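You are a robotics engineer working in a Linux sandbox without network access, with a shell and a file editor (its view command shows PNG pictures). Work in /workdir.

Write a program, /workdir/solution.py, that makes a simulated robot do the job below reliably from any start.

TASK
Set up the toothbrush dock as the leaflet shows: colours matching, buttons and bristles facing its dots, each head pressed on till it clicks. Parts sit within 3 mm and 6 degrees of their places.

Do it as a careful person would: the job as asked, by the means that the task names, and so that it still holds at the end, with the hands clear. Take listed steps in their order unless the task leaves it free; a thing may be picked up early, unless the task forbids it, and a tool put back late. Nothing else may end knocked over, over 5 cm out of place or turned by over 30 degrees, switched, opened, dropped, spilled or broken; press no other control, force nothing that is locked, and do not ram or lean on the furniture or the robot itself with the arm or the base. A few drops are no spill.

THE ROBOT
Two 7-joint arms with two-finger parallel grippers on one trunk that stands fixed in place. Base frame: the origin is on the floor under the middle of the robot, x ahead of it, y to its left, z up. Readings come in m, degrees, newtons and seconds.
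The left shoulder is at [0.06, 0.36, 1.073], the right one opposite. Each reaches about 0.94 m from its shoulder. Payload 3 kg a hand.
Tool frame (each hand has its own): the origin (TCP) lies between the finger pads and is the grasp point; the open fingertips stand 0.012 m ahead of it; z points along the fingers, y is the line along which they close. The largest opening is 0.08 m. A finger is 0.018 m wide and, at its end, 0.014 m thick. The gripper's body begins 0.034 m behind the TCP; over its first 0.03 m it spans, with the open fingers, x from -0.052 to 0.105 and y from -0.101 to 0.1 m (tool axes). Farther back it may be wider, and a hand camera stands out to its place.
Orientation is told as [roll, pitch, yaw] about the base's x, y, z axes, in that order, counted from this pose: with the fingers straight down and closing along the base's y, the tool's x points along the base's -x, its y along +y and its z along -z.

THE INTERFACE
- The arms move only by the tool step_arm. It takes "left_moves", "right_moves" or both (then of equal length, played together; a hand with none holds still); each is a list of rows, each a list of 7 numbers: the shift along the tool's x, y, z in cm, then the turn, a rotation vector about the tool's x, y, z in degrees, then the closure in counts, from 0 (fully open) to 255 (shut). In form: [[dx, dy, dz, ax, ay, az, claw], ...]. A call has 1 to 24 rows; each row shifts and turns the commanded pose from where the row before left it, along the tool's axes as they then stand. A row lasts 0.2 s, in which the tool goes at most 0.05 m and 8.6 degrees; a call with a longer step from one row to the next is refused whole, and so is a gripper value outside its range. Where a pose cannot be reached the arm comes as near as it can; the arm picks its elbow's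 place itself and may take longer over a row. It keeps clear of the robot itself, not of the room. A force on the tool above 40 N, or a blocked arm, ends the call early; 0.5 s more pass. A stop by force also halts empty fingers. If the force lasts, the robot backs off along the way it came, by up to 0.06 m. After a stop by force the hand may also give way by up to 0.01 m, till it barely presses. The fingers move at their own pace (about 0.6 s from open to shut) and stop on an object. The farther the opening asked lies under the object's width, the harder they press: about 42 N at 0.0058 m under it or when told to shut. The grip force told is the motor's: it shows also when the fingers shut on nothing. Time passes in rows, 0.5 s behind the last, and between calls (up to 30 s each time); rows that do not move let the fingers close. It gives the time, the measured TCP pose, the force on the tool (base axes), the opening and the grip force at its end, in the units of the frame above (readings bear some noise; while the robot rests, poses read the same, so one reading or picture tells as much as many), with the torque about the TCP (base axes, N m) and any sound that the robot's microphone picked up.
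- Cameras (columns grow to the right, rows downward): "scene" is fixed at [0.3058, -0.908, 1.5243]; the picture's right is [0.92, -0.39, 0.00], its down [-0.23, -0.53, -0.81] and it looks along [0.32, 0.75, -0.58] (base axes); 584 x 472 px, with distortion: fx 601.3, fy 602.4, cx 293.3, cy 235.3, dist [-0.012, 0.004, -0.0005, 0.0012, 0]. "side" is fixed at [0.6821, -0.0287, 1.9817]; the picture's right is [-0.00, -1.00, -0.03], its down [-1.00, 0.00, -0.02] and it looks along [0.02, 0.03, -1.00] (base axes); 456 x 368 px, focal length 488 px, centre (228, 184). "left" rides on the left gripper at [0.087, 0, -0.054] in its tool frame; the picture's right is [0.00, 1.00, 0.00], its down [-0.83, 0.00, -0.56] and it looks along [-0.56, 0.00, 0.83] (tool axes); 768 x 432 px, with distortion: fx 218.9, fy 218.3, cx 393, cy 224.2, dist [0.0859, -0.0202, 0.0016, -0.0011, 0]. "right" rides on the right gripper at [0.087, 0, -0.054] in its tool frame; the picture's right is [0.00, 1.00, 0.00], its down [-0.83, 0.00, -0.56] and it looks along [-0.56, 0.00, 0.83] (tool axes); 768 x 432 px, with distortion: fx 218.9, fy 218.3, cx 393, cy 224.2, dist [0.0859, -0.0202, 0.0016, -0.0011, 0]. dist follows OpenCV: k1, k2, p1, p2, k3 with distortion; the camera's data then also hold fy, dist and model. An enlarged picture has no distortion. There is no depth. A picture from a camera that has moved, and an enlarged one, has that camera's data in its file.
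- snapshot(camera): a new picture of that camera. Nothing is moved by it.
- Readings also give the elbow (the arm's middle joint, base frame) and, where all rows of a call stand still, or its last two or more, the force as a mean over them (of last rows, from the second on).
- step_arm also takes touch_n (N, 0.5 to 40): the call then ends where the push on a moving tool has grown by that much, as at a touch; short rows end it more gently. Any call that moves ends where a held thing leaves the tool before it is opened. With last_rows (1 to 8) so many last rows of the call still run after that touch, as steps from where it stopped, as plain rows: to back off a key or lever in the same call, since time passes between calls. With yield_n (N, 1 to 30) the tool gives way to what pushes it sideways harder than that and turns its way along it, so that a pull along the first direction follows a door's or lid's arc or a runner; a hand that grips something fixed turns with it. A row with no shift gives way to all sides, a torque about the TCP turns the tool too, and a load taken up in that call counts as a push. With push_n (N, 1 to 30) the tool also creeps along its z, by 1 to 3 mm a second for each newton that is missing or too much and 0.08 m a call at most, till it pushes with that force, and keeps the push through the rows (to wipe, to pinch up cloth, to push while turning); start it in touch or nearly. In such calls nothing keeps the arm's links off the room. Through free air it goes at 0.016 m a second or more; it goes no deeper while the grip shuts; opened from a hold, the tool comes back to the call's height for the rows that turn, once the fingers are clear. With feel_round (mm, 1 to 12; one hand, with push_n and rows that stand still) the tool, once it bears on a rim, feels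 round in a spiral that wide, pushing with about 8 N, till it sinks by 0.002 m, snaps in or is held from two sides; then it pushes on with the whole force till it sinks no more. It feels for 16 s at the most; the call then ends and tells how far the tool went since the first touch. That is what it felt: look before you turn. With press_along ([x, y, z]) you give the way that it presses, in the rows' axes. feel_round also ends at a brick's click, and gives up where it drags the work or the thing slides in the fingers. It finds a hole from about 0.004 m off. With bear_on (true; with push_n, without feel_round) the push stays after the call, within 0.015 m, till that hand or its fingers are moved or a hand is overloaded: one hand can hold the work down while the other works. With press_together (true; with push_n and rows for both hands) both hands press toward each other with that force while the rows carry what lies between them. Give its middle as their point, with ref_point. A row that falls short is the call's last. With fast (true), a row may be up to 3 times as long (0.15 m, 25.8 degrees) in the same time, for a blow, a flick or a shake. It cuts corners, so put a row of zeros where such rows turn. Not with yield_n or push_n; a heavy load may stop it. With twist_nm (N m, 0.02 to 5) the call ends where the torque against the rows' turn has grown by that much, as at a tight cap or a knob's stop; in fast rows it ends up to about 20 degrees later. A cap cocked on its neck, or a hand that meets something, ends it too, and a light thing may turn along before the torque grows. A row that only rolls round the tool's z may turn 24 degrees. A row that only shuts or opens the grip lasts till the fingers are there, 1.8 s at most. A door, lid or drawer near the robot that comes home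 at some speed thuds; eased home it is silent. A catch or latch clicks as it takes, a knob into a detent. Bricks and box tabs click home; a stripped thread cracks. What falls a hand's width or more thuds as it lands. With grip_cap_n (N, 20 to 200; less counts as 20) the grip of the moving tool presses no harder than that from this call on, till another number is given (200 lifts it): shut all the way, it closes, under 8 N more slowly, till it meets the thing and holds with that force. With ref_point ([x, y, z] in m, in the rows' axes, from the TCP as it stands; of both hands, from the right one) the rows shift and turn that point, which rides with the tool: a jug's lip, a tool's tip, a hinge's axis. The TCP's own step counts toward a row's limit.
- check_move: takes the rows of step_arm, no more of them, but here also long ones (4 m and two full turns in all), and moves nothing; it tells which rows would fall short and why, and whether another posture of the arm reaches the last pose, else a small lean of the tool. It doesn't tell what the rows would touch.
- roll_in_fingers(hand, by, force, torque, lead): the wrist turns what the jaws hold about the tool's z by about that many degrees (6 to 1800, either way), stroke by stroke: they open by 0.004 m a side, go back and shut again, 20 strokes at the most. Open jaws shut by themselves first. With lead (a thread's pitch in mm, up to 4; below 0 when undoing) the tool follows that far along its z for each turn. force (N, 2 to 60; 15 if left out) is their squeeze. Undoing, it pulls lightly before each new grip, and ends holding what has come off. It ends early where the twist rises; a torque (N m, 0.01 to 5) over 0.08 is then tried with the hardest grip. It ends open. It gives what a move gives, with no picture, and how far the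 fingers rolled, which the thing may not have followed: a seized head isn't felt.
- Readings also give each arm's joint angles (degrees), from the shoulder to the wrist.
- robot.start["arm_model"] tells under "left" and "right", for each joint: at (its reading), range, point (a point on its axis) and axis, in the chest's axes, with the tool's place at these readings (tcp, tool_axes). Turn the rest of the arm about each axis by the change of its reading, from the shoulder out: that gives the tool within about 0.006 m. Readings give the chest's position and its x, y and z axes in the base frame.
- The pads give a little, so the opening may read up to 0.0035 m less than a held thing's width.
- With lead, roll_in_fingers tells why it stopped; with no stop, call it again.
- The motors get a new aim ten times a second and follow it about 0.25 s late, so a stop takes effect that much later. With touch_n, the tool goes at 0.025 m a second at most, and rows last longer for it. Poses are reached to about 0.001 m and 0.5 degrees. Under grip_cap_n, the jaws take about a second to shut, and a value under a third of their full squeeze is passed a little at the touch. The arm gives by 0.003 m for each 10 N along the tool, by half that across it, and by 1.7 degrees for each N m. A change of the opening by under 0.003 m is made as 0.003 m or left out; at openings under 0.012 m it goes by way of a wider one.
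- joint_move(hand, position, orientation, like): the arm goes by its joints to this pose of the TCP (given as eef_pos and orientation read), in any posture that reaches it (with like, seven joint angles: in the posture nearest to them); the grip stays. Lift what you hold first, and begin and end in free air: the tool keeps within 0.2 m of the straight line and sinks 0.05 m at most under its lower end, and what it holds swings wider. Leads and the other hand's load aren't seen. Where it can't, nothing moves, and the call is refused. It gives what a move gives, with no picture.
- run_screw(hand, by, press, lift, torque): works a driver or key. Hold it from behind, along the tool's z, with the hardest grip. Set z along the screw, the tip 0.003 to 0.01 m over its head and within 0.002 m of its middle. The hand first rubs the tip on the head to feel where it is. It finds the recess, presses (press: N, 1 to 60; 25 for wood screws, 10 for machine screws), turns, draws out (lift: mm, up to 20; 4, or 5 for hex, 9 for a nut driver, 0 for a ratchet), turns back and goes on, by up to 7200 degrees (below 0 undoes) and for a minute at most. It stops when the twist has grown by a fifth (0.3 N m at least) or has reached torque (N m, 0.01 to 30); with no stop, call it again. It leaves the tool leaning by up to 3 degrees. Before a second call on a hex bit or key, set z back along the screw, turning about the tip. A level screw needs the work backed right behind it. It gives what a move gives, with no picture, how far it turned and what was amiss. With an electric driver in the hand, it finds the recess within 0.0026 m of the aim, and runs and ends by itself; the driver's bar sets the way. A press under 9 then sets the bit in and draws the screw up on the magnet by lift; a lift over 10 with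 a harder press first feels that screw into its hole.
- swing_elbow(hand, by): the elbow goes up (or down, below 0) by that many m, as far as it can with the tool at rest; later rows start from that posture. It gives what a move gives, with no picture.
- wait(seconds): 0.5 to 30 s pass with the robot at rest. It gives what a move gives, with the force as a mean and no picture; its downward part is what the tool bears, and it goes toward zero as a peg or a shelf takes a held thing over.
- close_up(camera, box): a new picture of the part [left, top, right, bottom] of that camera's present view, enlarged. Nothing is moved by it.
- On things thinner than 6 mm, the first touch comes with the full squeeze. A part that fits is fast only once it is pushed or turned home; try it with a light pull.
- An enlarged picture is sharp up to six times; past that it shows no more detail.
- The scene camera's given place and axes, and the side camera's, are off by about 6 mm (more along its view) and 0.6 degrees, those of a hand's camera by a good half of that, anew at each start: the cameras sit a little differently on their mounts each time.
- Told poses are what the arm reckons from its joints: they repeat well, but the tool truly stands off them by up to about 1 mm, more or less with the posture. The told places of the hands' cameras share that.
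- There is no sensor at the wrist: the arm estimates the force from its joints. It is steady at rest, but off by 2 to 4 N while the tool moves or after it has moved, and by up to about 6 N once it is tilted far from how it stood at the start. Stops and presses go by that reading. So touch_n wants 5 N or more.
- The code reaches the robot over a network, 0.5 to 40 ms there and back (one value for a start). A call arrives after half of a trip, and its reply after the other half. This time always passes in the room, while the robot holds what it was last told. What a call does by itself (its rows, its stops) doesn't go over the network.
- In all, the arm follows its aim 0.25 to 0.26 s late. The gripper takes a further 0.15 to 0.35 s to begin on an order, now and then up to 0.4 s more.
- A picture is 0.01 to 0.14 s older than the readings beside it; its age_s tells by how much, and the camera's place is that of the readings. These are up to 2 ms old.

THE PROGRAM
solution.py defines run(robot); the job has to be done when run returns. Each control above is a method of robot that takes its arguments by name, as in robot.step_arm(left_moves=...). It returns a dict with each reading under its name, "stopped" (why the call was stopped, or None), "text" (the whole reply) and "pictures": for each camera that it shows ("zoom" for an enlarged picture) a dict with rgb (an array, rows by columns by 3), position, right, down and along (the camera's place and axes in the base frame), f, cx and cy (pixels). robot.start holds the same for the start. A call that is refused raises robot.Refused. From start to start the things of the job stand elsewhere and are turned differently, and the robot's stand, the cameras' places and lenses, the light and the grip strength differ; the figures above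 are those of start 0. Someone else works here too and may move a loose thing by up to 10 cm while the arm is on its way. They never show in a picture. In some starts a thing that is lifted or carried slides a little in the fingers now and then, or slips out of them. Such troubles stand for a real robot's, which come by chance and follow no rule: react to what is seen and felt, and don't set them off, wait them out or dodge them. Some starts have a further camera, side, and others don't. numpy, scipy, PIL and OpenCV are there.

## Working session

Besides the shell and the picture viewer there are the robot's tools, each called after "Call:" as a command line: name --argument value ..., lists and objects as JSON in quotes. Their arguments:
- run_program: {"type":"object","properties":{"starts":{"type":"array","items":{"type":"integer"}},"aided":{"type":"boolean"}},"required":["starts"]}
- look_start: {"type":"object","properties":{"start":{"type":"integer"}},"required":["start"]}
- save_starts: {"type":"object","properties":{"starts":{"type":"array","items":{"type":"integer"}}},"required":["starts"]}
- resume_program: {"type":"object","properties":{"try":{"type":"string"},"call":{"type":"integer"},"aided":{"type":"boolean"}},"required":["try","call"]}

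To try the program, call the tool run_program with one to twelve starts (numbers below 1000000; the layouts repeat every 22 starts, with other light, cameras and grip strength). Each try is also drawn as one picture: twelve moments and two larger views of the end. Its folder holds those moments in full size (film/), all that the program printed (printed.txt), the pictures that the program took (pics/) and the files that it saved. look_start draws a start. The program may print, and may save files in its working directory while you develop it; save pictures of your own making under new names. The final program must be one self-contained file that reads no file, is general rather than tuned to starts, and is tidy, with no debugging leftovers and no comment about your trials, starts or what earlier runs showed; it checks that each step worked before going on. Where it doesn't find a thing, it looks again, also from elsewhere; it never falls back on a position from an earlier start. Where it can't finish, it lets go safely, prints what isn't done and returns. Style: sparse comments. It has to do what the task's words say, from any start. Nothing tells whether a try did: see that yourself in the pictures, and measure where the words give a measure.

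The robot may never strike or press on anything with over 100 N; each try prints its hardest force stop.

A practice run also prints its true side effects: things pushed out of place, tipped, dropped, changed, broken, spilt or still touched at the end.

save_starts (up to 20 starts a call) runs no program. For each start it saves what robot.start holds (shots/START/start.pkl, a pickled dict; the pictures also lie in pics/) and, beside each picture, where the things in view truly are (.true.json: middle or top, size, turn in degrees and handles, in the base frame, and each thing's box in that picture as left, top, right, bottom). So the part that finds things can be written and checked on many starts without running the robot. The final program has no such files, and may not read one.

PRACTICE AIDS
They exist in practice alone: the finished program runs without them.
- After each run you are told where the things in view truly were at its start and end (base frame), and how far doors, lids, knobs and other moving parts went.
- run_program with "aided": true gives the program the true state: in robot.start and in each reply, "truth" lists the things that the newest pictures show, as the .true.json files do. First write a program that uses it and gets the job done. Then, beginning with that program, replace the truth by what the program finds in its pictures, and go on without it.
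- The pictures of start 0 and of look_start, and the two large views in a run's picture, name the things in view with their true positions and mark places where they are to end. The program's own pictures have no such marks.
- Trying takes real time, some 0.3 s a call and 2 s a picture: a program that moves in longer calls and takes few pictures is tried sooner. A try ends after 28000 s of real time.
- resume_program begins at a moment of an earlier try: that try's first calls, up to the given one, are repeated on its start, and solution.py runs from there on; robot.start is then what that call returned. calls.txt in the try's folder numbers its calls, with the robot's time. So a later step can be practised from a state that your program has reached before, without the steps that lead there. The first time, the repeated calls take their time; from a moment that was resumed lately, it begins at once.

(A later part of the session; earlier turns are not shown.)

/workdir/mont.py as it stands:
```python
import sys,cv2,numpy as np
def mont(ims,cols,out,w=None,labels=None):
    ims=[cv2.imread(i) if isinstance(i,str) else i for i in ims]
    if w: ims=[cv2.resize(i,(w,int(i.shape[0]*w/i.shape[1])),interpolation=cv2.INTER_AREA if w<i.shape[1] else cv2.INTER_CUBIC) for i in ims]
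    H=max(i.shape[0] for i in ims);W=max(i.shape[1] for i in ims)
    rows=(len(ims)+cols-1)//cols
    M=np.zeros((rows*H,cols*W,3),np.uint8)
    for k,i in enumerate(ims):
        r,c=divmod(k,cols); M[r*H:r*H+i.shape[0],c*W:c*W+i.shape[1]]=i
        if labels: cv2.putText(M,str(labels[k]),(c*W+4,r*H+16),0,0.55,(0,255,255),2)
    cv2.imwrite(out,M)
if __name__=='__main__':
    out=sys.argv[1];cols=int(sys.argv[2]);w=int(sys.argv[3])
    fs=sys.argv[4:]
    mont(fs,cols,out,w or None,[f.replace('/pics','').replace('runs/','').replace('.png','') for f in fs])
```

```bash
cd /workdir; ls; wc -l src/*; cat src/a_base.py
```

```text
cal0.py
data.py
e1.py
e2.py
e3.py
lib0.py
m1.py
mont.py
mounts.pkl
off.py
pics
runs
shots
solution.py
src
start0
t1.py
t2.py
t3.py
t4.py
t5.py
th.txt
tune.py
vis0.py
  185 src/a_base.py
  114 src/b_shapes.py
  242 src/c_vision.py
  136 src/d_scene.py
  677 total
"""Sets up the toothbrush dock: handles, marker rings, brush heads, then the sand timer.

Poses are 4x4 matrices in metres. A part's frame has its origin in the foot, z along
its axis and x towards its button or bristles. The dock's frame lies in the mouth of
the middle hole, with x towards the dots and y towards the timer's hole.
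"""
import itertools

import cv2
import numpy as np
from scipy.ndimage import gaussian_filter1d
from scipy.optimize import least_squares
from scipy.spatial import ConvexHull, cKDTree
from scipy.spatial.transform import Rotation

MM = 0.001
X, Y, Z = np.eye(3)
FINGERS_DOWN = np.diag([-1.0, 1.0, -1.0])
CAMERA_PLACE = np.array([0.087, 0.0, -0.054])


class Trouble(Exception):
    """A step did not work out and may be tried again."""


def turn(axis, degrees):
    return cv2.Rodrigues(np.radians(degrees) * np.asarray(axis, float))[0]


def pose(place=(0, 0, 0), axes=np.eye(3)):
    T = np.eye(4)
    T[:3, :3], T[:3, 3] = axes, place
    return T


def inverse(T):
    return pose(-T[:3, 3] @ T[:3, :3], T[:3, :3].T)


def apply(T, points):
    return np.asarray(points) @ T[:3, :3].T + T[:3, 3]


def raised(T, by):
    return pose(by * Z) @ T


def unit(v):
    return v / np.maximum(np.linalg.norm(v, axis=-1, keepdims=True), 1e-12)


def wrap(degrees):
    return (degrees + 180) % 360 - 180


def bearing(v):
    return float(np.degrees(np.arctan2(v[1], v[0])))


def angle(a, b):
    return float(np.degrees(np.arccos(np.clip(unit(a) @ unit(b), -1, 1))))


def gap(A, B):
    """Distance and angle between two poses."""
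    cosine = (np.trace(A[:3, :3].T @ B[:3, :3]) - 1) / 2
    return np.linalg.norm(A[:3, 3] - B[:3, 3]), float(np.degrees(np.arccos(np.clip(cosine, -1, 1))))


def swing(a, b):
    """Rotation vector, in degrees, that takes direction a to b the shortest way."""
    return unit(np.cross(a, b)) * angle(a, b)


def hand_axes(heading, tilt=0.0):
    """The camera trails the heading; a tilt points the fingers along the heading."""
    return turn(Z, heading) @ turn(Y, -tilt) @ FINGERS_DOWN


def told_camera(picture):
    u, _, vt = np.linalg.svd(np.array([picture[k] for k in ("right", "down", "along")]).T)
    return pose(picture["position"], u @ vt)


class Arm:
    def __init__(self, robot, name):
        self.robot, self.name = robot, name
        self.side = 1 if name == "left" else -1
        joint = robot.start["arm_model"][name]["point"][0]
        self.shoulder = np.array(robot.start["chest position"]) + joint
        self.read(robot.start)
        self.aim, self.opening = self.pose, self.width
        self.lens = robot.snapshot(camera=name)["pictures"][name]
        self.camera = inverse(self.pose) @ told_camera(self.lens)
        self.mount, self.gains = np.zeros(6), np.ones(3, np.float32)
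        self.load = self.held = None

    def read(self, reply):
        told = Rotation.from_euler("xyz", reply[self.name + "_orientation"], degrees=True)
        self.pose = pose(reply[self.name + "_eef_pos"], told.as_matrix() @ FINGERS_DOWN)
        self.width = reply[self.name + "_grip_width"]
        self.force = np.array(reply[self.name + "_force"])
        self.heard = " ".join(line for line in reply["text"].splitlines() if "heard" in line)

    def twist(self, T):
        """Degrees from the middle of the wrist's range, and the heading at that middle."""
        R, away = T[..., :3, :3] @ FINGERS_DOWN, T[..., :3, 3] - self.shoulder
        heading = np.degrees(np.arctan2(R[..., 1, 0] - R[..., 0, 1], R[..., 0, 0] + R[..., 1, 1]))
        middle = np.degrees(np.arctan2(away[..., 1], away[..., 0])) - 45 * self.side
        return wrap(heading - middle), middle

    def wrist(self, T):
        along, flange = T[..., :3, 2], T[..., :3, 3] - 0.207 * T[..., :3, 2]
        back = self.shoulder - flange
        return flange + 0.088 * unit(back - along * (back * along).sum(-1, keepdims=True))

    def strain(self, T):
        """A cost that grows towards the limits of the arm and is endless beyond them."""
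        stretch, twist = np.linalg.norm(self.wrist(T) - self.shoulder, axis=-1), np.abs(self.twist(T)[0])
        cost = (np.maximum(stretch - 0.67, 0) / 0.03) ** 2 + (np.maximum(twist - 135, 0) / 18) ** 2
        return np.where((stretch > 0.715) | (twist > 160), np.inf, cost)

    def split(self, T):
        return np.r_[T[:3, 3], swing(-Z, T[:3, 2]), sum(self.twist(T))]

    def between(self, A, B, step, swivel):
        a, b = self.split(A), self.split(B)
        degrees = np.linalg.norm(b[3:6] - a[3:6]) + abs(b[6] - a[6])
        n = max(1, int(np.ceil(max(np.linalg.norm(b[:3] - a[:3]) / step, degrees / swivel))))
        return [pose(q[:3], turn(q[3:6], 1) @ hand_axes(q[6])) for q in np.linspace(a, b, n + 1)[1:]]

    def path(self, goals, step, swivel):
        return [T for A, B in zip(goals, goals[1:]) for T in self.between(A, B, step, swivel)]

    def rows(self, poses):
        claw = int(np.clip(round(255 * (1 - self.opening / 0.08)), 0, 255))
        steps = [inverse(A) @ B for A, B in zip([self.aim] + poses, poses)]
        return [[*(100 * D[:3, 3]).tolist(), *Rotation.from_matrix(D[:3, :3]).as_rotvec(degrees=True).tolist(), claw]
                for D in steps]

    def play(self, poses, **options):
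        """Runs the poses as rows; tells whether they all ran."""
        for i in range(0, len(poses), 24):
            batch = poses[i:i + 24]
            reply = self.robot.step_arm(**{self.name + "_moves": self.rows(batch)}, **options)
            self.read(reply)
            self.aim = self.pose if reply["stopped"] else batch[-1]
            if reply["stopped"]:
                return False
        return True

    def move(self, *goals, step=0.03, **options):
        poses = self.path([self.aim, *goals], step, 7.5)
        return self.play(poses + poses[-1:], **options)

    def grip(self, opening):
        self.opening = opening
        self.play([self.aim])

    def can_follow(self, *goals):
        for step, swivel in ((0.08, 30), (0.2, 60), (1.0, 120)):
            poses = self.path([self.aim, *goals], step, swivel)
            if len(poses) <= 24:
                break
        try:
            reply = self.robot.check_move(**{self.name + "_moves": self.rows(poses)})
        except self.robot.Refused:
            return False
        return "would fall short" not in reply["text"]

    def look(self, points=None):
        """An enlarged picture round the points, or a wide one."""
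        lens = self.lens
        size = np.array(lens["rgb"].shape[1::-1])
        middle, half = size * [0.51, 0.47], size / 3
        if points is not None:
            local = apply(inverse(self.pose @ self.camera), points)
            local[:, 2] = np.maximum(local[:, 2], 0.6 * np.linalg.norm(local[:, :2], axis=1))
            matrix = np.array([[lens["f"], 0, lens["cx"]], [0, lens.get("fy", lens["f"]), lens["cy"]], [0, 0, 1]])
            pixels = cv2.projectPoints(local, np.zeros(3), np.zeros(3), matrix, np.array(lens.get("dist", np.zeros(5))))[0]
            low, high = pixels.min((0, 1)), pixels.max((0, 1))
            middle, half = (low + high) / 2, np.clip((high - low) / 2 + 9, size / 14, size / 2)
        middle = np.clip(middle, half, size - half)
        frame = [int(v) for v in (*(middle - half), *(middle + half))]
        return View(self, self.robot.close_up(camera=self.name, box=frame)["pictures"]["zoom"])
```

```bash
cd /workdir; cat src/b_shapes.py
```

```text
class Shape:
    """A union of convex solids, each given by its corners in millimetres."""

    def __init__(self, spacing, plain=(), tinted=(), edges_within=None):
        self.planes, lines, skin = [], [], []
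        chance = np.random.default_rng(0)
        for index, corners in enumerate([*plain, *tinted]):
            hull = ConvexHull(np.asarray(corners, float) * MM)
            self.planes.append(np.unique(hull.equations.round(7), axis=0))
            for face, (triangle, neighbours) in enumerate(zip(hull.points[hull.simplices], hull.neighbors)):
                normal = hull.equations[face, :3]
                for k, other in enumerate(neighbours):
                    a, b, beyond = triangle[k - 1], triangle[k - 2], hull.equations[other, :3]
                    n = int(np.linalg.norm(b - a) / (spacing * MM) + chance.random())
                    if other > face and normal @ beyond < 0.99999:
                        lines += [np.r_[a + (b - a) * (i + 0.5) / n, unit(b - a), normal, beyond] for i in range(n)]
                area = np.linalg.norm(np.cross(triangle[1] - triangle[0], triangle[2] - triangle[0])) / 2
                n = int(area / (1.5 * spacing * MM) ** 2 + chance.random())
                skin += [np.r_[w @ triangle, normal, index >= len(plain)] for w in chance.dirichlet([1, 1, 1], n)]
        self.lines, self.skin = np.array(lines), np.array(skin)
        self.tint = self.skin[self.skin[:, 6] > 0, :6]
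        points = np.vstack([self.lines[:, :3], self.skin[:, :3]])
        self.cloud = points[np.unique(np.round(points / (1.2 * spacing * MM)), axis=0, return_index=True)[1]]
        self.low, self.high = points.min(0), points.max(0)
        self.middle, self.size = (self.low + self.high) / 2, np.linalg.norm(self.high - self.low)
        if edges_within:
            low, high = np.array(edges_within).T * MM
            self.lines = self.lines[((self.lines[:, :3] > low) & (self.lines[:, :3] < high)).all(1)]

    def hides(self, points, eye):
        hidden = np.zeros(len(points), bool)
        for planes in self.planes:
            start = points @ planes[:, :3].T + planes[:, 3] + 0.03 * MM
            slope = (eye - points) @ planes[:, :3].T
            crossing = -start / np.where(np.abs(slope) < 1e-12, 1e-12, slope)
            enters = np.where(slope < 0, crossing, 0).max(1).clip(0)
            hidden |= enters < np.where(slope >= 0, crossing, 1).min(1)
        return hidden

    def outline(self, eye):
        """Points and directions of the contours and creases that show from the eye."""
        ray = eye - self.lines[:, :3]
        a, b = self.lines[:, 6:9], self.lines[:, 9:]
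        front_a, front_b = (ray * a).sum(1) > 0, (ray * b).sum(1) > 0
        lines = self.lines[(front_a != front_b) | (front_a & ((a * b).sum(1) < 0.5))]
        return lines[~self.hides(lines[:, :3], eye), :6]

    def patches(self, eye):
        facing = self.tint[(unit(eye - self.tint[:, :3]) * self.tint[:, 3:]).sum(1) > 0.3, :3]
        return facing[~self.hides(facing, eye)]


def turned(*profile, at=(0, 0), sides=32):
    spokes = np.arange(sides) * 2 * np.pi / sides
    return [(at[0] + r * np.cos(a), at[1] + r * np.sin(a), z) for z, r in profile for a in spokes]


def box(xs, ys, zs):
    return list(itertools.product(xs, ys, zs))


def slab(half_x, half_y, radius, zs):
    return [p for x, y, _ in box((radius - half_x, half_x - radius), (radius - half_y, half_y - radius), (0,))
            for p in turned((zs[0], radius), (zs[1], radius), at=(x, y), sides=16)]


def plate(xs, *half_outline):
    return [(x, side * y, z) for x in xs for side in (1, -1) for y, z in half_outline]


HOLE_PITCH, HOLE_DEPTH, DOCK_HEIGHT, DOT_AHEAD = 48 * MM, 22 * MM, 30 * MM, 31 * MM
TRAY_FLOOR, RING_SEAT, HEAD_SEAT, SHAFT_TIP = 6 * MM, 118 * MM, 126 * MM, 147 * MM
TRAY_HALF = np.array([135, 115]) * MM

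DOCK_MARKS = ([turned((-1, 13.55), (0.05, 13.55), at=(0, 48 * k)) for k in range(-2, 3)]
              + [turned((-1, 7.25), (0.05, 7.25), at=(31, 48 * k)) for k in range(-2, 2)])
DOCK = Shape(4, [[(x + 6, y, z) for x, y, z in slab(42, 125, 16, (-30, 0))], *DOCK_MARKS])
DOCK_FACE = Shape(3, [slab(60, 140, 5, (-2, 0)), *DOCK_MARKS], edges_within=[(-50, 50), (-120, 120), (-1, 1)])
TRAY_RIM = Shape(4, [slab(135, 115, 12, (14, 16))])
TRAY_WALLS = Shape(3, [box((-130, 130), (y - 2, y + 2), (0, 18)) for y in (-113, 113)]
                   + [box((x - 2, x + 2), (-110, 110), (0, 18)) for x in (-133, 133)])
TUB = Shape(6, [slab(150, 94, 20, (0, 90))], edges_within=[(-160, -80), (-100, 100), (80, 100)])
LEAFLET = Shape(12, [[(x + 0.45 * z, y, z) for x, y, z in box((0, 3), (-215, 215), (0, 290))]])
CUP = Shape(4, [turned((0, 17.5), (20, 17.5), sides=16)])
PEG = Shape(3, [turned((0, 5.5), (7, 5.5), sides=8)])

BUTTON = [(z, y, 78.8 + x) for x, y, z in turned((10, 5.1), (13.7, 5.1), sides=16)]
SHAPES = {
    "handle": Shape(2, [turned((117, 6), (126, 6)), turned((125, 2), (146, 2), (147, 1.4), sides=16),
                        turned((28.9, 13.1), (30.1, 13.1)), BUTTON],
                    [turned((0, 11.8), (1.5, 13), (74, 13), (100, 12), (118, 10.6))]),
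    "ring": Shape(1.2, [turned((-0.05, 6.9), (8.05, 6.9))],
                  [turned((0, 9.95), (0.3, 10.25), (7.7, 10.25), (8, 9.95))]),
    "head": Shape(1.2, [turned((0, 7.9), (13.6, 7.7), (46, 3.2)), turned((38, 4.25), (63, 3.05)),
                        plate((-2.2, 2), (2, 60.1), (5.7, 66), (5.7, 80.9), (2.8, 85.5)),
                        plate((1, 11.2), (3.2, 65.4), (4.5, 66.7), (4.5, 81.5), (3.2, 82.8))],
                  [plate((1, 11.25), (4.55, 71.3), (4.55, 80.2))]),
    "timer": Shape(2, [turned((11, 12.5), (79, 12.5))],
                   [turned((0, 11.5), (1.5, 13), (12, 13)), turned((78, 13), (88.5, 13), (90, 11.5))]),
}
FINGER = np.array([[(-9, 9), (0, 14), (-7.5, 12)], [(-10, 10), (0, 20), (-20, -7.5)], [(-11, 11), (0, 26), (-34, -20)]])
PALM = np.array([[(-21, 21), (-103, 103), (-60, -34)], [(-25, 25), (-103, 103), (-114, -60)],
                 [(-56, -21), (-17, 17), (-84, -46)], [(76, 113), (-13, 13), (-85, -51)],
                 [(21, 85), (-13, 13), (-100, -74)], [(-45, 45), (-45, 95), (-260, -114)]])


def hand_boxes(opening):
    """Boxes as (box, axis, low or high) in the tool's frame; the six finger boxes come first."""
    finger = FINGER * MM + np.array([0, opening / 2, 0])[:, None]
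    other = finger.copy()
    other[:, 1] = -finger[:, 1, ::-1]
    return np.concatenate([finger, other, PALM * MM])
```

```bash
cd /workdir; cat src/c_vision.py
```

```text
class View:
    """An enlarged picture of a hand's camera, with the hand as it then stood."""

    def __init__(self, arm, picture):
        self.arm, self.opening = arm, arm.width
        self.rgb = picture["rgb"].astype(np.float32)
        self.focal, self.centre = picture["f"], np.array([picture["cx"], picture["cy"]])
        self.limit = np.array(self.rgb.shape[1::-1]) - 1
        self.told = told_camera(picture)
        self.hand = self.told @ inverse(arm.camera)
        self.maps = {}

    @property
    def camera(self):
        return self.told @ pose(self.arm.mount[:3], turn(self.arm.mount[3:], 1))

    def project(self, points):
        local = apply(inverse(self.camera), points)
        return local[..., :2] / np.maximum(local[..., 2:], 1e-3) * self.focal + self.centre

    def at_height(self, pixel, z):
        camera = self.camera
        ray = camera[:3, :3] @ np.r_[(pixel - self.centre) / self.focal, 1]
        return camera[:3, 3] + ray * (z - camera[2, 3]) / min(ray[2], -1e-3)

    def shows(self, points):
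        """Which points lie in the picture and not behind a finger."""
        pixels = self.project(points)
        if "free" not in self.maps:
            free = np.ones(self.rgb.shape[:2], np.uint8)
            for sides in hand_boxes(self.opening)[:6]:
                corners = self.project(apply(self.hand, box(*(sides + [-MM, MM]))))
                cv2.fillConvexPoly(free, cv2.convexHull(corners.astype(np.int32)), 0)
            self.maps["free"] = free
        return (pixels > 4).all(-1) & (pixels < self.limit - 4).all(-1) & (self.pick(self.maps["free"], pixels) > 0)

    def pick(self, image, pixels):
        cell = np.clip(pixels + 0.5, 0, self.limit).astype(int)
        return image[cell[..., 1], cell[..., 0]]

    def sample(self, pixels):
        return cv2.remap(self.rgb, pixels.astype(np.float32), None, cv2.INTER_LINEAR, borderMode=cv2.BORDER_REPLICATE)

    def edges(self, blur):
        if ("edges", blur) not in self.maps:
            if "edges" not in self.maps:
                self.maps["edges"] = edge_map(self.rgb)
            self.maps["edges", blur] = cv2.GaussianBlur(self.maps["edges"], None, blur) * (1 + blur / 3)
        return self.maps["edges", blur]

    def tint(self, hue, blur=0):
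        """How surely each pixel has the hue."""
        if ("tint", hue, blur) not in self.maps:
            if blur:
                found = cv2.GaussianBlur(self.tint(hue), None, blur)
            else:
                balanced = cv2.GaussianBlur(self.rgb, None, 0.7) * self.arm.gains
                h, s, v = cv2.split(cv2.cvtColor(balanced, cv2.COLOR_RGB2HSV))
                least = float(np.interp(hue, [50, 110, 190, 230, 320], [0.36, 0.2, 0.36, 0.33, 0.12]))
                found = (np.clip((19 - np.abs(wrap(h - hue))) / 6, 0, 1) * np.clip(2.5 * s / least - 2, 0, 1)
                         * np.clip((s * v - 7) / 8, 0, 1))
            self.maps["tint", hue, blur] = found
        return self.maps["tint", hue, blur]


def edge_map(rgb):
    """Edges as vectors at twice their normal's angle, of a length that levels off at 1."""
    level = np.log(cv2.GaussianBlur(rgb, None, 0.9) + 25)
    gx, gy = (cv2.Sobel(level, -1, dx, 1 - dx, scale=1 / 8) for dx in (1, 0))
    xx, yy, xy = (gx * gx).sum(2), (gy * gy).sum(2), (gx * gy).sum(2)
    return np.dstack([xx - yy, 2 * xy]) / (xx + yy + 0.002)[..., None]


def doubled(normals):
    return np.c_[normals[:, 0] ** 2 - normals[:, 1] ** 2, 2 * normals[:, 0] * normals[:, 1]]


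class Sighting:
    """What a view should show of a shape, and how that moves when the frame moves."""

    def __init__(self, view, shape, T, frame, screens):
        self.view, eye = view, view.camera[:3, 3]
        lines, patches = (f(apply(inverse(T), eye)) for f in (shape.outline, shape.patches))
        points = apply(T, np.vstack([lines[:, :3], patches]))
        seen = view.shows(points)
        for screen, S in screens:
            seen[seen] = ~screen.hides(apply(inverse(S), points[seen]), apply(inverse(S), eye))
        lines, points = lines[seen[:len(lines)]], points[seen]
        self.count, self.local, self.pixels = len(lines), lines[:, :3], view.project(points)
        along = unit(view.project(points[:self.count] + 1e-4 * lines[:, 3:] @ T[:3, :3].T) - self.pixels[:self.count])
        self.normals = along[:, ::-1] * [-1, 1]
        moves = [*frame[:3, :3].T, *(np.radians(np.cross(axis, points - frame[:3, 3])) for axis in frame[:3, :3].T)]
        self.motion = np.stack([view.project(points + 1e-5 * m) - self.pixels for m in moves], -1) / 1e-5
        self.across = np.einsum("ni,nij->nj", self.normals, self.motion[:self.count])
        self.scale = view.focal * MM / np.linalg.norm(apply(T, shape.middle) - eye)

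    def scores(self, steps, hue, blur):
        pixels = self.pixels + np.einsum("nij,sj->sni", self.motion, steps, optimize=True)
        score = (self.view.pick(self.view.edges(blur), pixels[:, :self.count]) * doubled(self.normals)).sum(2).mean(1)
        if hue is not None and len(self.pixels) > self.count:
            score += self.view.pick(self.view.tint(hue, blur), pixels[:, self.count:]).mean(1)
        return score

    def offsets(self, reach):
        """Pixels from each contour point to the best edge across it, and whether there is one."""
        s = np.arange(-np.ceil(reach) - 2, np.ceil(reach) + 2.1, 0.5)
        level = np.log(self.view.sample(self.pixels[:self.count, None] + s[:, None] * self.normals[:, None]) + 25)
        slope = np.linalg.norm(gaussian_filter1d(level, 1.6, axis=1, order=1), axis=2) * 2
        a, b, c = slope[:, :-2], slope[:, 1:-1], slope[:, 2:]
        worth = np.where((b > a) & (b >= c) & (b > 0.02), np.sqrt(b), 0) * np.exp(-(s[1:-1] / reach) ** 2)
        best = np.arange(self.count), worth.argmax(1)
        fraction = (a - c)[best] / np.minimum((a - 2 * b + c)[best], -1e-9) / 4
        return s[1:-1][best[1]] + fraction, worth[best] > 0


def nudge(frame, step):
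    return frame @ pose(step[:3], turn(step[3:], 1)) @ inverse(frame)


class Fit:
    """Lays a shape onto views. The spread (mm, degrees) is about the frame's axes."""

    def __init__(self, shape, T, views, spread, hue=None, frame=None, screens=()):
        self.shape, self.views, self.hue, self.screens = shape, views, hue, screens
        self.start, self.frame = T, T if frame is None else frame
        self.spread = np.array(spread, float) * [MM, MM, MM, 1, 1, 1]
        self.step = np.zeros(6)
        self.support = self.colour = 0.0
        self.matches = []
        if self.search():
            self.refine()

    @property
    def pose(self):
        return nudge(self.frame, self.step) @ self.start

    @property
    def quality(self):
        return self.support * (1 if self.hue is None else min(1.0, self.colour / 0.8))

    def sightings(self):
        frame = nudge(self.frame, self.step) @ self.frame
        found = [Sighting(view, self.shape, self.pose, frame, self.screens) for view in self.views]
        return [s for s in found if s.count >= 12]

    def search(self):
        chance = np.random.default_rng(0)
        scatter = np.diag(self.spread)
        for _ in range(3):
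            sightings = self.sightings()
            if not sightings:
                return False
            shift = np.zeros(6)
            for _ in range(2):
                steps = shift + np.vstack([np.zeros(6), chance.normal(size=(300, 6))]) @ scatter.T
                score = -0.01 * (((self.step + steps) / self.spread) ** 2).sum(1)
                for s in sightings:
                    blur = np.sqrt(((s.across @ scatter) ** 2).sum(1).mean()) / 4
                    score += s.scores(steps, self.hue, 2 ** int(np.clip(np.log2(blur + 1), 0, 4))) / len(sightings)
                best = steps[np.argsort(-score)[:20]]
                shift = best[:5].mean(0)
                scatter = np.linalg.cholesky((best - shift).T @ (best - shift) / 20 + 0.15 * scatter @ scatter.T)
            self.step += shift
        return True

    def refine(self):
        for width in (0.8, 0.5, 0.3, 0.3):
            sightings = self.sightings()
            if not sightings:
                return
            reach = [max(width * s.scale, 4 * width) for s in sightings]
            found = [s.offsets(r) for s, r in zip(sightings, reach)]
            J = np.vstack([s.across / r for s, r in zip(sightings, reach)])
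            wanted = np.concatenate([f[0] / r for f, r in zip(found, reach)])
            valid = np.concatenate([f[1] for f in found])
            shift, prior = np.zeros(6), np.diag(self.spread ** -2)
            for _ in range(4):
                weight = 0.5 * valid / (1 + (2 * (wanted - J @ shift)) ** 2) ** 2
                shift = np.linalg.solve((J.T * weight) @ J + prior, (J.T * weight) @ wanted - prior @ self.step)
            self.step += shift
        good = [ok & (np.abs(offset - s.across @ shift) < r) for s, r, (offset, ok) in zip(sightings, reach, found)]
        self.matches = [(s.view, s.local[g], (s.pixels[:s.count] + offset[:, None] * s.normals)[g], s.normals[g])
                        for s, g, (offset, _) in zip(sightings, good, found)]
        aligned = [(s.view.pick(s.view.edges(1), s.pixels[:s.count]) * doubled(s.normals)).sum(1) > 0.1 for s in sightings]
        self.support = float((np.concatenate(good) & np.concatenate(aligned)).mean())
        if self.hue is not None:
            tint = np.concatenate([s.view.pick(s.view.tint(self.hue), s.pixels[s.count:]) for s in sightings])
            self.colour = float(tint.mean()) if len(tint) else 0.8


class Plan:
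    """The edges of several views, laid out on a level plane over the work area."""
    CELL, CORNER, SIZE = 2 * MM, np.array([0.4, -0.85]), (750, 350)

    def __init__(self, views, z):
        self.z = z
        cells = np.stack(np.meshgrid(np.arange(self.SIZE[0]), np.arange(self.SIZE[1]))[::-1], -1)
        points = np.dstack([self.CORNER + self.CELL * cells, np.full(cells.shape[:2], z)])
        total, count = 0, 0
        for view in views:
            seen = cv2.erode(view.shows(points).astype(np.float32), np.ones((5, 5)))[..., None]
            total, count = total + seen * edge_map(view.sample(view.project(points))), count + seen
        self.edges = np.float32(total / np.maximum(count, 1))

    def search(self, shape, height, headings):
        """Scores and poses of the places where the shape's edges at that height fit, best first."""
        lines = shape.outline(100 * Z)
        lines = lines[np.abs(lines[:, 2] - height) < MM]
        half = int(np.abs(np.hypot(lines[:, 0], lines[:, 1])).max() / self.CELL) + 2
        padded = cv2.copyMakeBorder(self.edges, half, half, half, half, cv2.BORDER_CONSTANT)
        best, facing = np.full(self.edges.shape[:2], -1.0), np.zeros(self.edges.shape[:2])
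        for heading in headings:
            R = turn(Z, heading)
            cells = np.round(lines[:, :3] @ R.T / self.CELL).astype(int) + half
            template = np.zeros((2 * half + 1, 2 * half + 1, 2), np.float32)
            np.add.at(template, (cells[:, 0], cells[:, 1]), doubled((lines[:, 3:] @ R.T)[:, :2] * [-1, 1]) / len(lines))
            score = cv2.matchTemplate(padded, template, cv2.TM_CCORR)
            facing[score > best] = heading
            best = np.maximum(best, score)
        while True:
            cell = np.unravel_index(best.argmax(), best.shape)
            yield best[cell], pose([*(self.CORNER + self.CELL * np.array(cell)), self.z - height], turn(Z, facing[cell]))
            cv2.circle(best, (int(cell[1]), int(cell[0])), 10, -1.0, -1)


def calibrate(arm, fits, dock):
    """Finds how the camera sits on the hand from views of the dock. Gives the dock's pose and the misfit in pixels."""
    matches = [match for fit in fits for match in fit.matches]
    spread = np.array([4 * MM] * 3 + [0.35] * 3)

    def placed(x):
        return dock @ pose(x[6:9] * MM, turn(Z, x[9]))

    def misses(x):
        arm.mount = x[:6] * spread
        return np.concatenate([x[:6]] + [((view.project(apply(placed(x), local)) - pixels) * normals).sum(1)
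                                         for view, local, pixels, normals in matches])

    best = least_squares(misses, np.zeros(10), loss="soft_l1").x
    return placed(best), float(np.abs(misses(best)).mean())
```

```bash
cd /workdir; cat src/d_scene.py; cat off.py; cat data.py
```

```text
HUES = {"blue": 221, "pink": 335, "green": 113, "orange": 22}
OWN_HUES = {"head": 194, "timer": 45}
STANDING = {"handle": (0.2, 0.2, 0.01), "ring": (0.3, 0.3, 0.01), "head": (0.6, 0.6, 12), "timer": (0.2, 0.2, 0.01)}


class Part:
    def __init__(self, kind, colour=None):
        self.kind, self.colour, self.shape = kind, colour, SHAPES[kind]
        self.hue = OWN_HUES.get(kind) or HUES[colour]
        self.pose = self.hole = None
        self.front_known = kind != "handle"

    def __str__(self):
        return f"{self.colour} {self.kind}" if self.kind in ("handle", "ring") else self.kind

    @property
    def middle(self):
        return apply(self.pose, self.shape.middle)

    @property
    def upright(self):
        return self.pose[2, 2] > 0.96


def face_button(part, T, views):
    """The pose spun so that x points at the button, or None if no view shows it."""
    spins = np.radians(np.arange(0, 360, 2))
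    spots = np.array([(0, 0), (3, 0), (-3, 0), (0, 3), (0, -3), (0, 9), (0, -9), (8.5, 3), (-8.5, 3)])
    around = spins[:, None] + spots[:, 0] / 13.4
    points = apply(T, np.dstack([13.4 * np.cos(around), 13.4 * np.sin(around), 78 + spots[:, 1] + 0 * around]) * MM)
    outward = unit(points[:, 0] - apply(T, 78 * MM * Z))
    total, count = np.zeros(len(spins)), np.full(len(spins), 0.05)
    for view in views:
        eye = view.camera[:3, 3]
        toward = unit(eye - points[:, 0] - np.outer((eye - points[:, 0]) @ T[:3, 2], T[:3, 2]))
        weight = np.clip((toward * outward).sum(1) - 0.3, 0, 1) * view.shows(points[:, 0])
        tint = view.pick(view.tint(part.hue), view.project(points))
        total += weight * (np.sort(tint[:, 5:])[:, 1:].mean(1) - tint[:, :5].mean(1))
        count += weight
    contrast = gaussian_filter1d(total / count, 3, mode="wrap")
    return T @ pose(axes=turn(Z, 2 * contrast.argmax())) if contrast.max() > 0.4 else None


class Scene:
    """What is known of the table and of the things on it."""

    def __init__(self):
        self.table, self.front = 0.74, 0.0
        self.dock, self.colours = None, []
        self.trays, self.fixtures, self.parts = [], [], []

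    def floor(self, place):
        if self.dock is not None and (np.abs(apply(inverse(self.dock), place) - DOCK.middle) < DOCK.high - DOCK.middle)[:2].all():
            return self.dock[2, 3]
        on_tray = any((np.abs(apply(inverse(T), place)[:2]) < TRAY_HALF).all() for T in self.trays)
        return self.table + TRAY_FLOOR * on_tray

    def things(self, without=()):
        """Shapes and poses of all that may be in the way."""
        found = [(TRAY_WALLS, T) for T in self.trays] + self.fixtures
        found += [(p.shape, p.pose) for p in self.parts if p.pose is not None and p not in without]
        return found + ([] if self.dock is None or "dock" in without else [(DOCK, self.dock)])

    def screens(self, part, T):
        return [(shape, S) for shape, S in self.things([part])
                if shape not in (TRAY_WALLS, PEG, LEAFLET) and gap(S, T)[0] < 0.3]

    def fit(self, part, T, views, shift=3.0, rise=1.0):
        """Fits a part that rests about there; a handle's button is sought all round."""
        if T[2, 2] > 0.96:
            frame, spread = T, (shift, shift, rise, *STANDING[part.kind])
        else:
            level = np.cross(Z, T[:3, 2])
            frame = pose(apply(T, part.shape.middle), np.c_[unit(level), np.cross(T[:3, 2], unit(level)), T[:3, 2]])
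            spread = (shift, 2, shift, 4, 1.5 * shift, 15 if part.kind == "head" else 0.01)
        screens = self.screens(part, T)
        fit = Fit(part.shape, T, views, spread, part.hue, frame, screens)
        fit.front_known = part.kind != "handle"
        if part.kind == "handle" and fit.quality > 0.3:
            spun = face_button(part, fit.pose, views)
            if spun is not None:
                fit = Fit(part.shape, spun, views, (0.5, 0.5, 0.5, 0.2, 0.2, 3), part.hue, None, screens)
            fit.front_known = spun is not None
        return fit

    def guesses(self, part, view, lying):
        """Resting poses that would put the part's colour where the view has a blob of it."""
        shape, eye = part.shape, view.camera[:3, 3]
        mask = cv2.morphologyEx(np.uint8(view.tint(part.hue) > 0.5), cv2.MORPH_CLOSE, np.ones((3, 3)))
        _, _, stats, centres = cv2.connectedComponentsWithStats(mask)
        spins = range(0, 360, 30) if part.kind == "head" else [180]
        rests = [turn(Z, spin) for spin in spins]
        if lying:
            rests = [turn(Z, way) @ turn(Y, 90) @ turn(Z, spin) for way in range(0, 360, 15)
                     for spin in ((90, 180, 270) if part.kind == "head" else [0])]
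        coloured = shape.tint[shape.tint[:, 2] > 0.07, :3] if part.kind == "timer" else shape.tint[:, :3]
        centre, (least, most) = coloured.mean(0), BLOB_AREAS[part.kind]
        for area, pixel in zip(stats[1:, 4], centres[1:]):
            group = []
            for R in rests:
                above = R[2] @ centre - (shape.cloud @ R[2]).min()
                place = view.at_height(pixel, self.table + above)
                place = view.at_height(pixel, self.floor(place) + above)
                size = area * ((place - eye) @ view.camera[:3, 2] / view.focal / MM) ** 2
                if not (least < size < most and self.front < place[0] < 0.95):
                    break
                group.append(pose(place - R @ centre, R))
            if group:
                yield group

    def promise(self, part, T, views):
        sightings = [Sighting(view, part.shape, T, T, ()) for view in views]
        return sum(s.scores(np.zeros((1, 6)), part.hue, 4 if s.scale > 2 else 2)[0] for s in sightings if s.count >= 12)

    def spot(self, part, views, lying=False):
        """Fits of all things like the part that the views show, best first."""
        fits = []
        for view in views:
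            for group in self.guesses(part, view, lying):
                middle = apply(group[0], part.shape.middle)
                if any(f.quality > 0.7 and np.linalg.norm(apply(f.pose, part.shape.middle) - middle) < 0.02 for f in fits):
                    continue
                showing = [v for v in views if v is view or v.shows(middle[None])[0]]
                showing = sorted(showing, key=lambda v: np.linalg.norm(v.camera[:3, 3] - middle) / v.focal)[:3]
                if len(group) > 1:
                    group = sorted(group, key=lambda T: -self.promise(part, T, showing))[:3]
                fits += [self.fit(part, T, showing, 2 + 40 * part.shape.size, 1.5) for T in group]
        kept = []
        for fit in sorted(fits, key=lambda f: -f.quality):
            middle = apply(fit.pose, part.shape.middle)
            if fit.quality > 0.2 and all(np.linalg.norm(apply(k.pose, part.shape.middle) - middle) > 0.02 for k in kept):
                kept.append(fit)
        return kept
BLOB_AREAS = {"handle": (500, 5000), "ring": (70, 700), "head": (15, 250), "timer": (250, 1200)}
import time,sys
from data import *
from mont import mont
src=''.join(open(f).read() for f in sorted(glob.glob('src/[a-z]_*.py')))
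exec(compile(src,'solution','exec'))
class FA:
    def __init__(s,n): s.name=n;s.mount=np.zeros(6);s.gains=np.ones(3,np.float32);s.camera=pose(CAMERA_PLACE,np.array([[0,1,0],[-.8276,0,-.5613],[-.5613,0,.8276]]).T)
def views(d):
    arms={h:FA(h) for h in('left','right')};out=[]
    for e in d['log']:
        a=arms[e['arm']];a.pose=e['pose'];a.width=e['width'];v=View(a,e['pic']);v.tag=e['tag'];out.append(v)
    return arms,out
def tpose(t):
    n=t['name'];c=np.array(t['centre']);R=turn(Z,t['yaw']-90)
    if 'dock' in n: return pose(c+R@[-.006,0,.015],R)
    if n=='brush head': c=c-R@[.0017,0,0]
    return pose([c[0],c[1],t['foot_top_z'][0]],R)
def err(T,t):
    G=tpose(t);return np.round(np.r_[(T[:3,3]-G[:3,3])*1000,wrap(bearing(T[:3,0])-bearing(G[:3,0]))],1)
def draw(v,items,k=1):
    im=cv2.resize(np.clip(v.rgb[:,:,::-1],0,255).astype(np.uint8),None,fx=k,fy=k,interpolation=cv2.INTER_CUBIC)
    for sh,T in items:
        s=Sighting(v,sh,T,T,())
        for p in s.pixels[:s.count]: cv2.circle(im,(int(((p[0]+.5)*k-.5)*16),int(((p[1]+.5)*k-.5)*16)),14,(0,0,255),-1,cv2.LINE_AA,4)
    return im
def cal(d):
    arms,V=views(d);m=pickle.load(open('mounts.pkl','rb'))[d['n']]
    for h in arms: arms[h].mount=m[h]
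    return arms,V
def ortho(v,T,hx,hy,res):
    xs=np.arange(hx,-hx,-res);ys=np.arange(hy,-hy,-res);Yy,Xx=np.meshgrid(ys,xs)
    return np.clip(v.sample(v.project(apply(T,np.dstack([Xx,Yy,0*Xx])))),0,255).astype(np.uint8)[:,:,::-1].copy()
def mkscene(d,arms,V):
    sc=Scene();K=d['known'];S=[v for v in V if v.tag=='survey']
    sc.dock=tpose(K['toothbrush dock']);sc.front=.51
    sc.trays=[tpose(K[n]) for n in('handle tray','brush head tray') if n in K]
    for h,a in arms.items():
        G=np.array([[x,y,.74] for x in np.arange(.62,.85,.01) for y in np.arange(-.5,.5,.01)])
        px=np.vstack([v.pick(v.rgb,v.project(G[v.shows(G)])) for v in S if v.arm is a]);l=px.sum(1);m=px[(l>np.percentile(l,50))&(l<np.percentile(l,80))].mean(0)
        a.gains=np.float32(m.mean()/m)
    return sc,S
def truths(K,p):
    n={'handle':f'{p.colour} toothbrush handle','ring':f'{p.colour} marker ring','head':'brush head','timer':'sand timer'}[p.kind]
    return [t for t in K.values() if t['name']==n]
import json
CAMROT=np.array([[0,1,0],[-.8276,0,-.5613],[-.5613,0,.8276]]).T
def fview(f,arm,width=0.08):
    c=json.load(open(f.replace('.png','.json')));c['rgb']=cv2.imread(f)[:,:,::-1]
    arm.pose=np.eye(4);arm.width=width;v=View(arm,c);v.hand=v.told@inverse(pose(CAMERA_PLACE,CAMROT));return v
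def run8():
    L,R=FA('left'),FA('right');P='runs/008_start7/pics/%03d_zoom.png'
    C=[fview(P%i,R) for i in(17,19,23,26,28)]+[fview(P%i,L) for i in(32,35,39,41,43)]
    T=tpose(dict(name='dock',centre=[0.676,0.007,0.755],yaw=-27))
    for it in range(2): T=calibrate([Fit(DOCK_FACE,T,[v],[5,5,4,.5,.5,1.5] if it==0 else [1,1,1,.3,.3,.5]) for v in C],T)
    for a in(L,R): a.gains=np.float32([.94,1,1.07])
    return L,R,P
import pickle,glob,cv2,numpy as np,re
def logs():
    fs=sorted(glob.glob('runs/01[01]_start*/log.pkl'),key=lambda f:int(re.search(r'start(\d+)',f).group(1)))
    for f in fs:
        d=pickle.load(open(f,'rb'))
        for e in d['log']: e['pic']['rgb']=cv2.imdecode(e['pic']['rgb'],1)
        d['n']=int(re.search(r'start(\d+)',f).group(1))
        yield d
```

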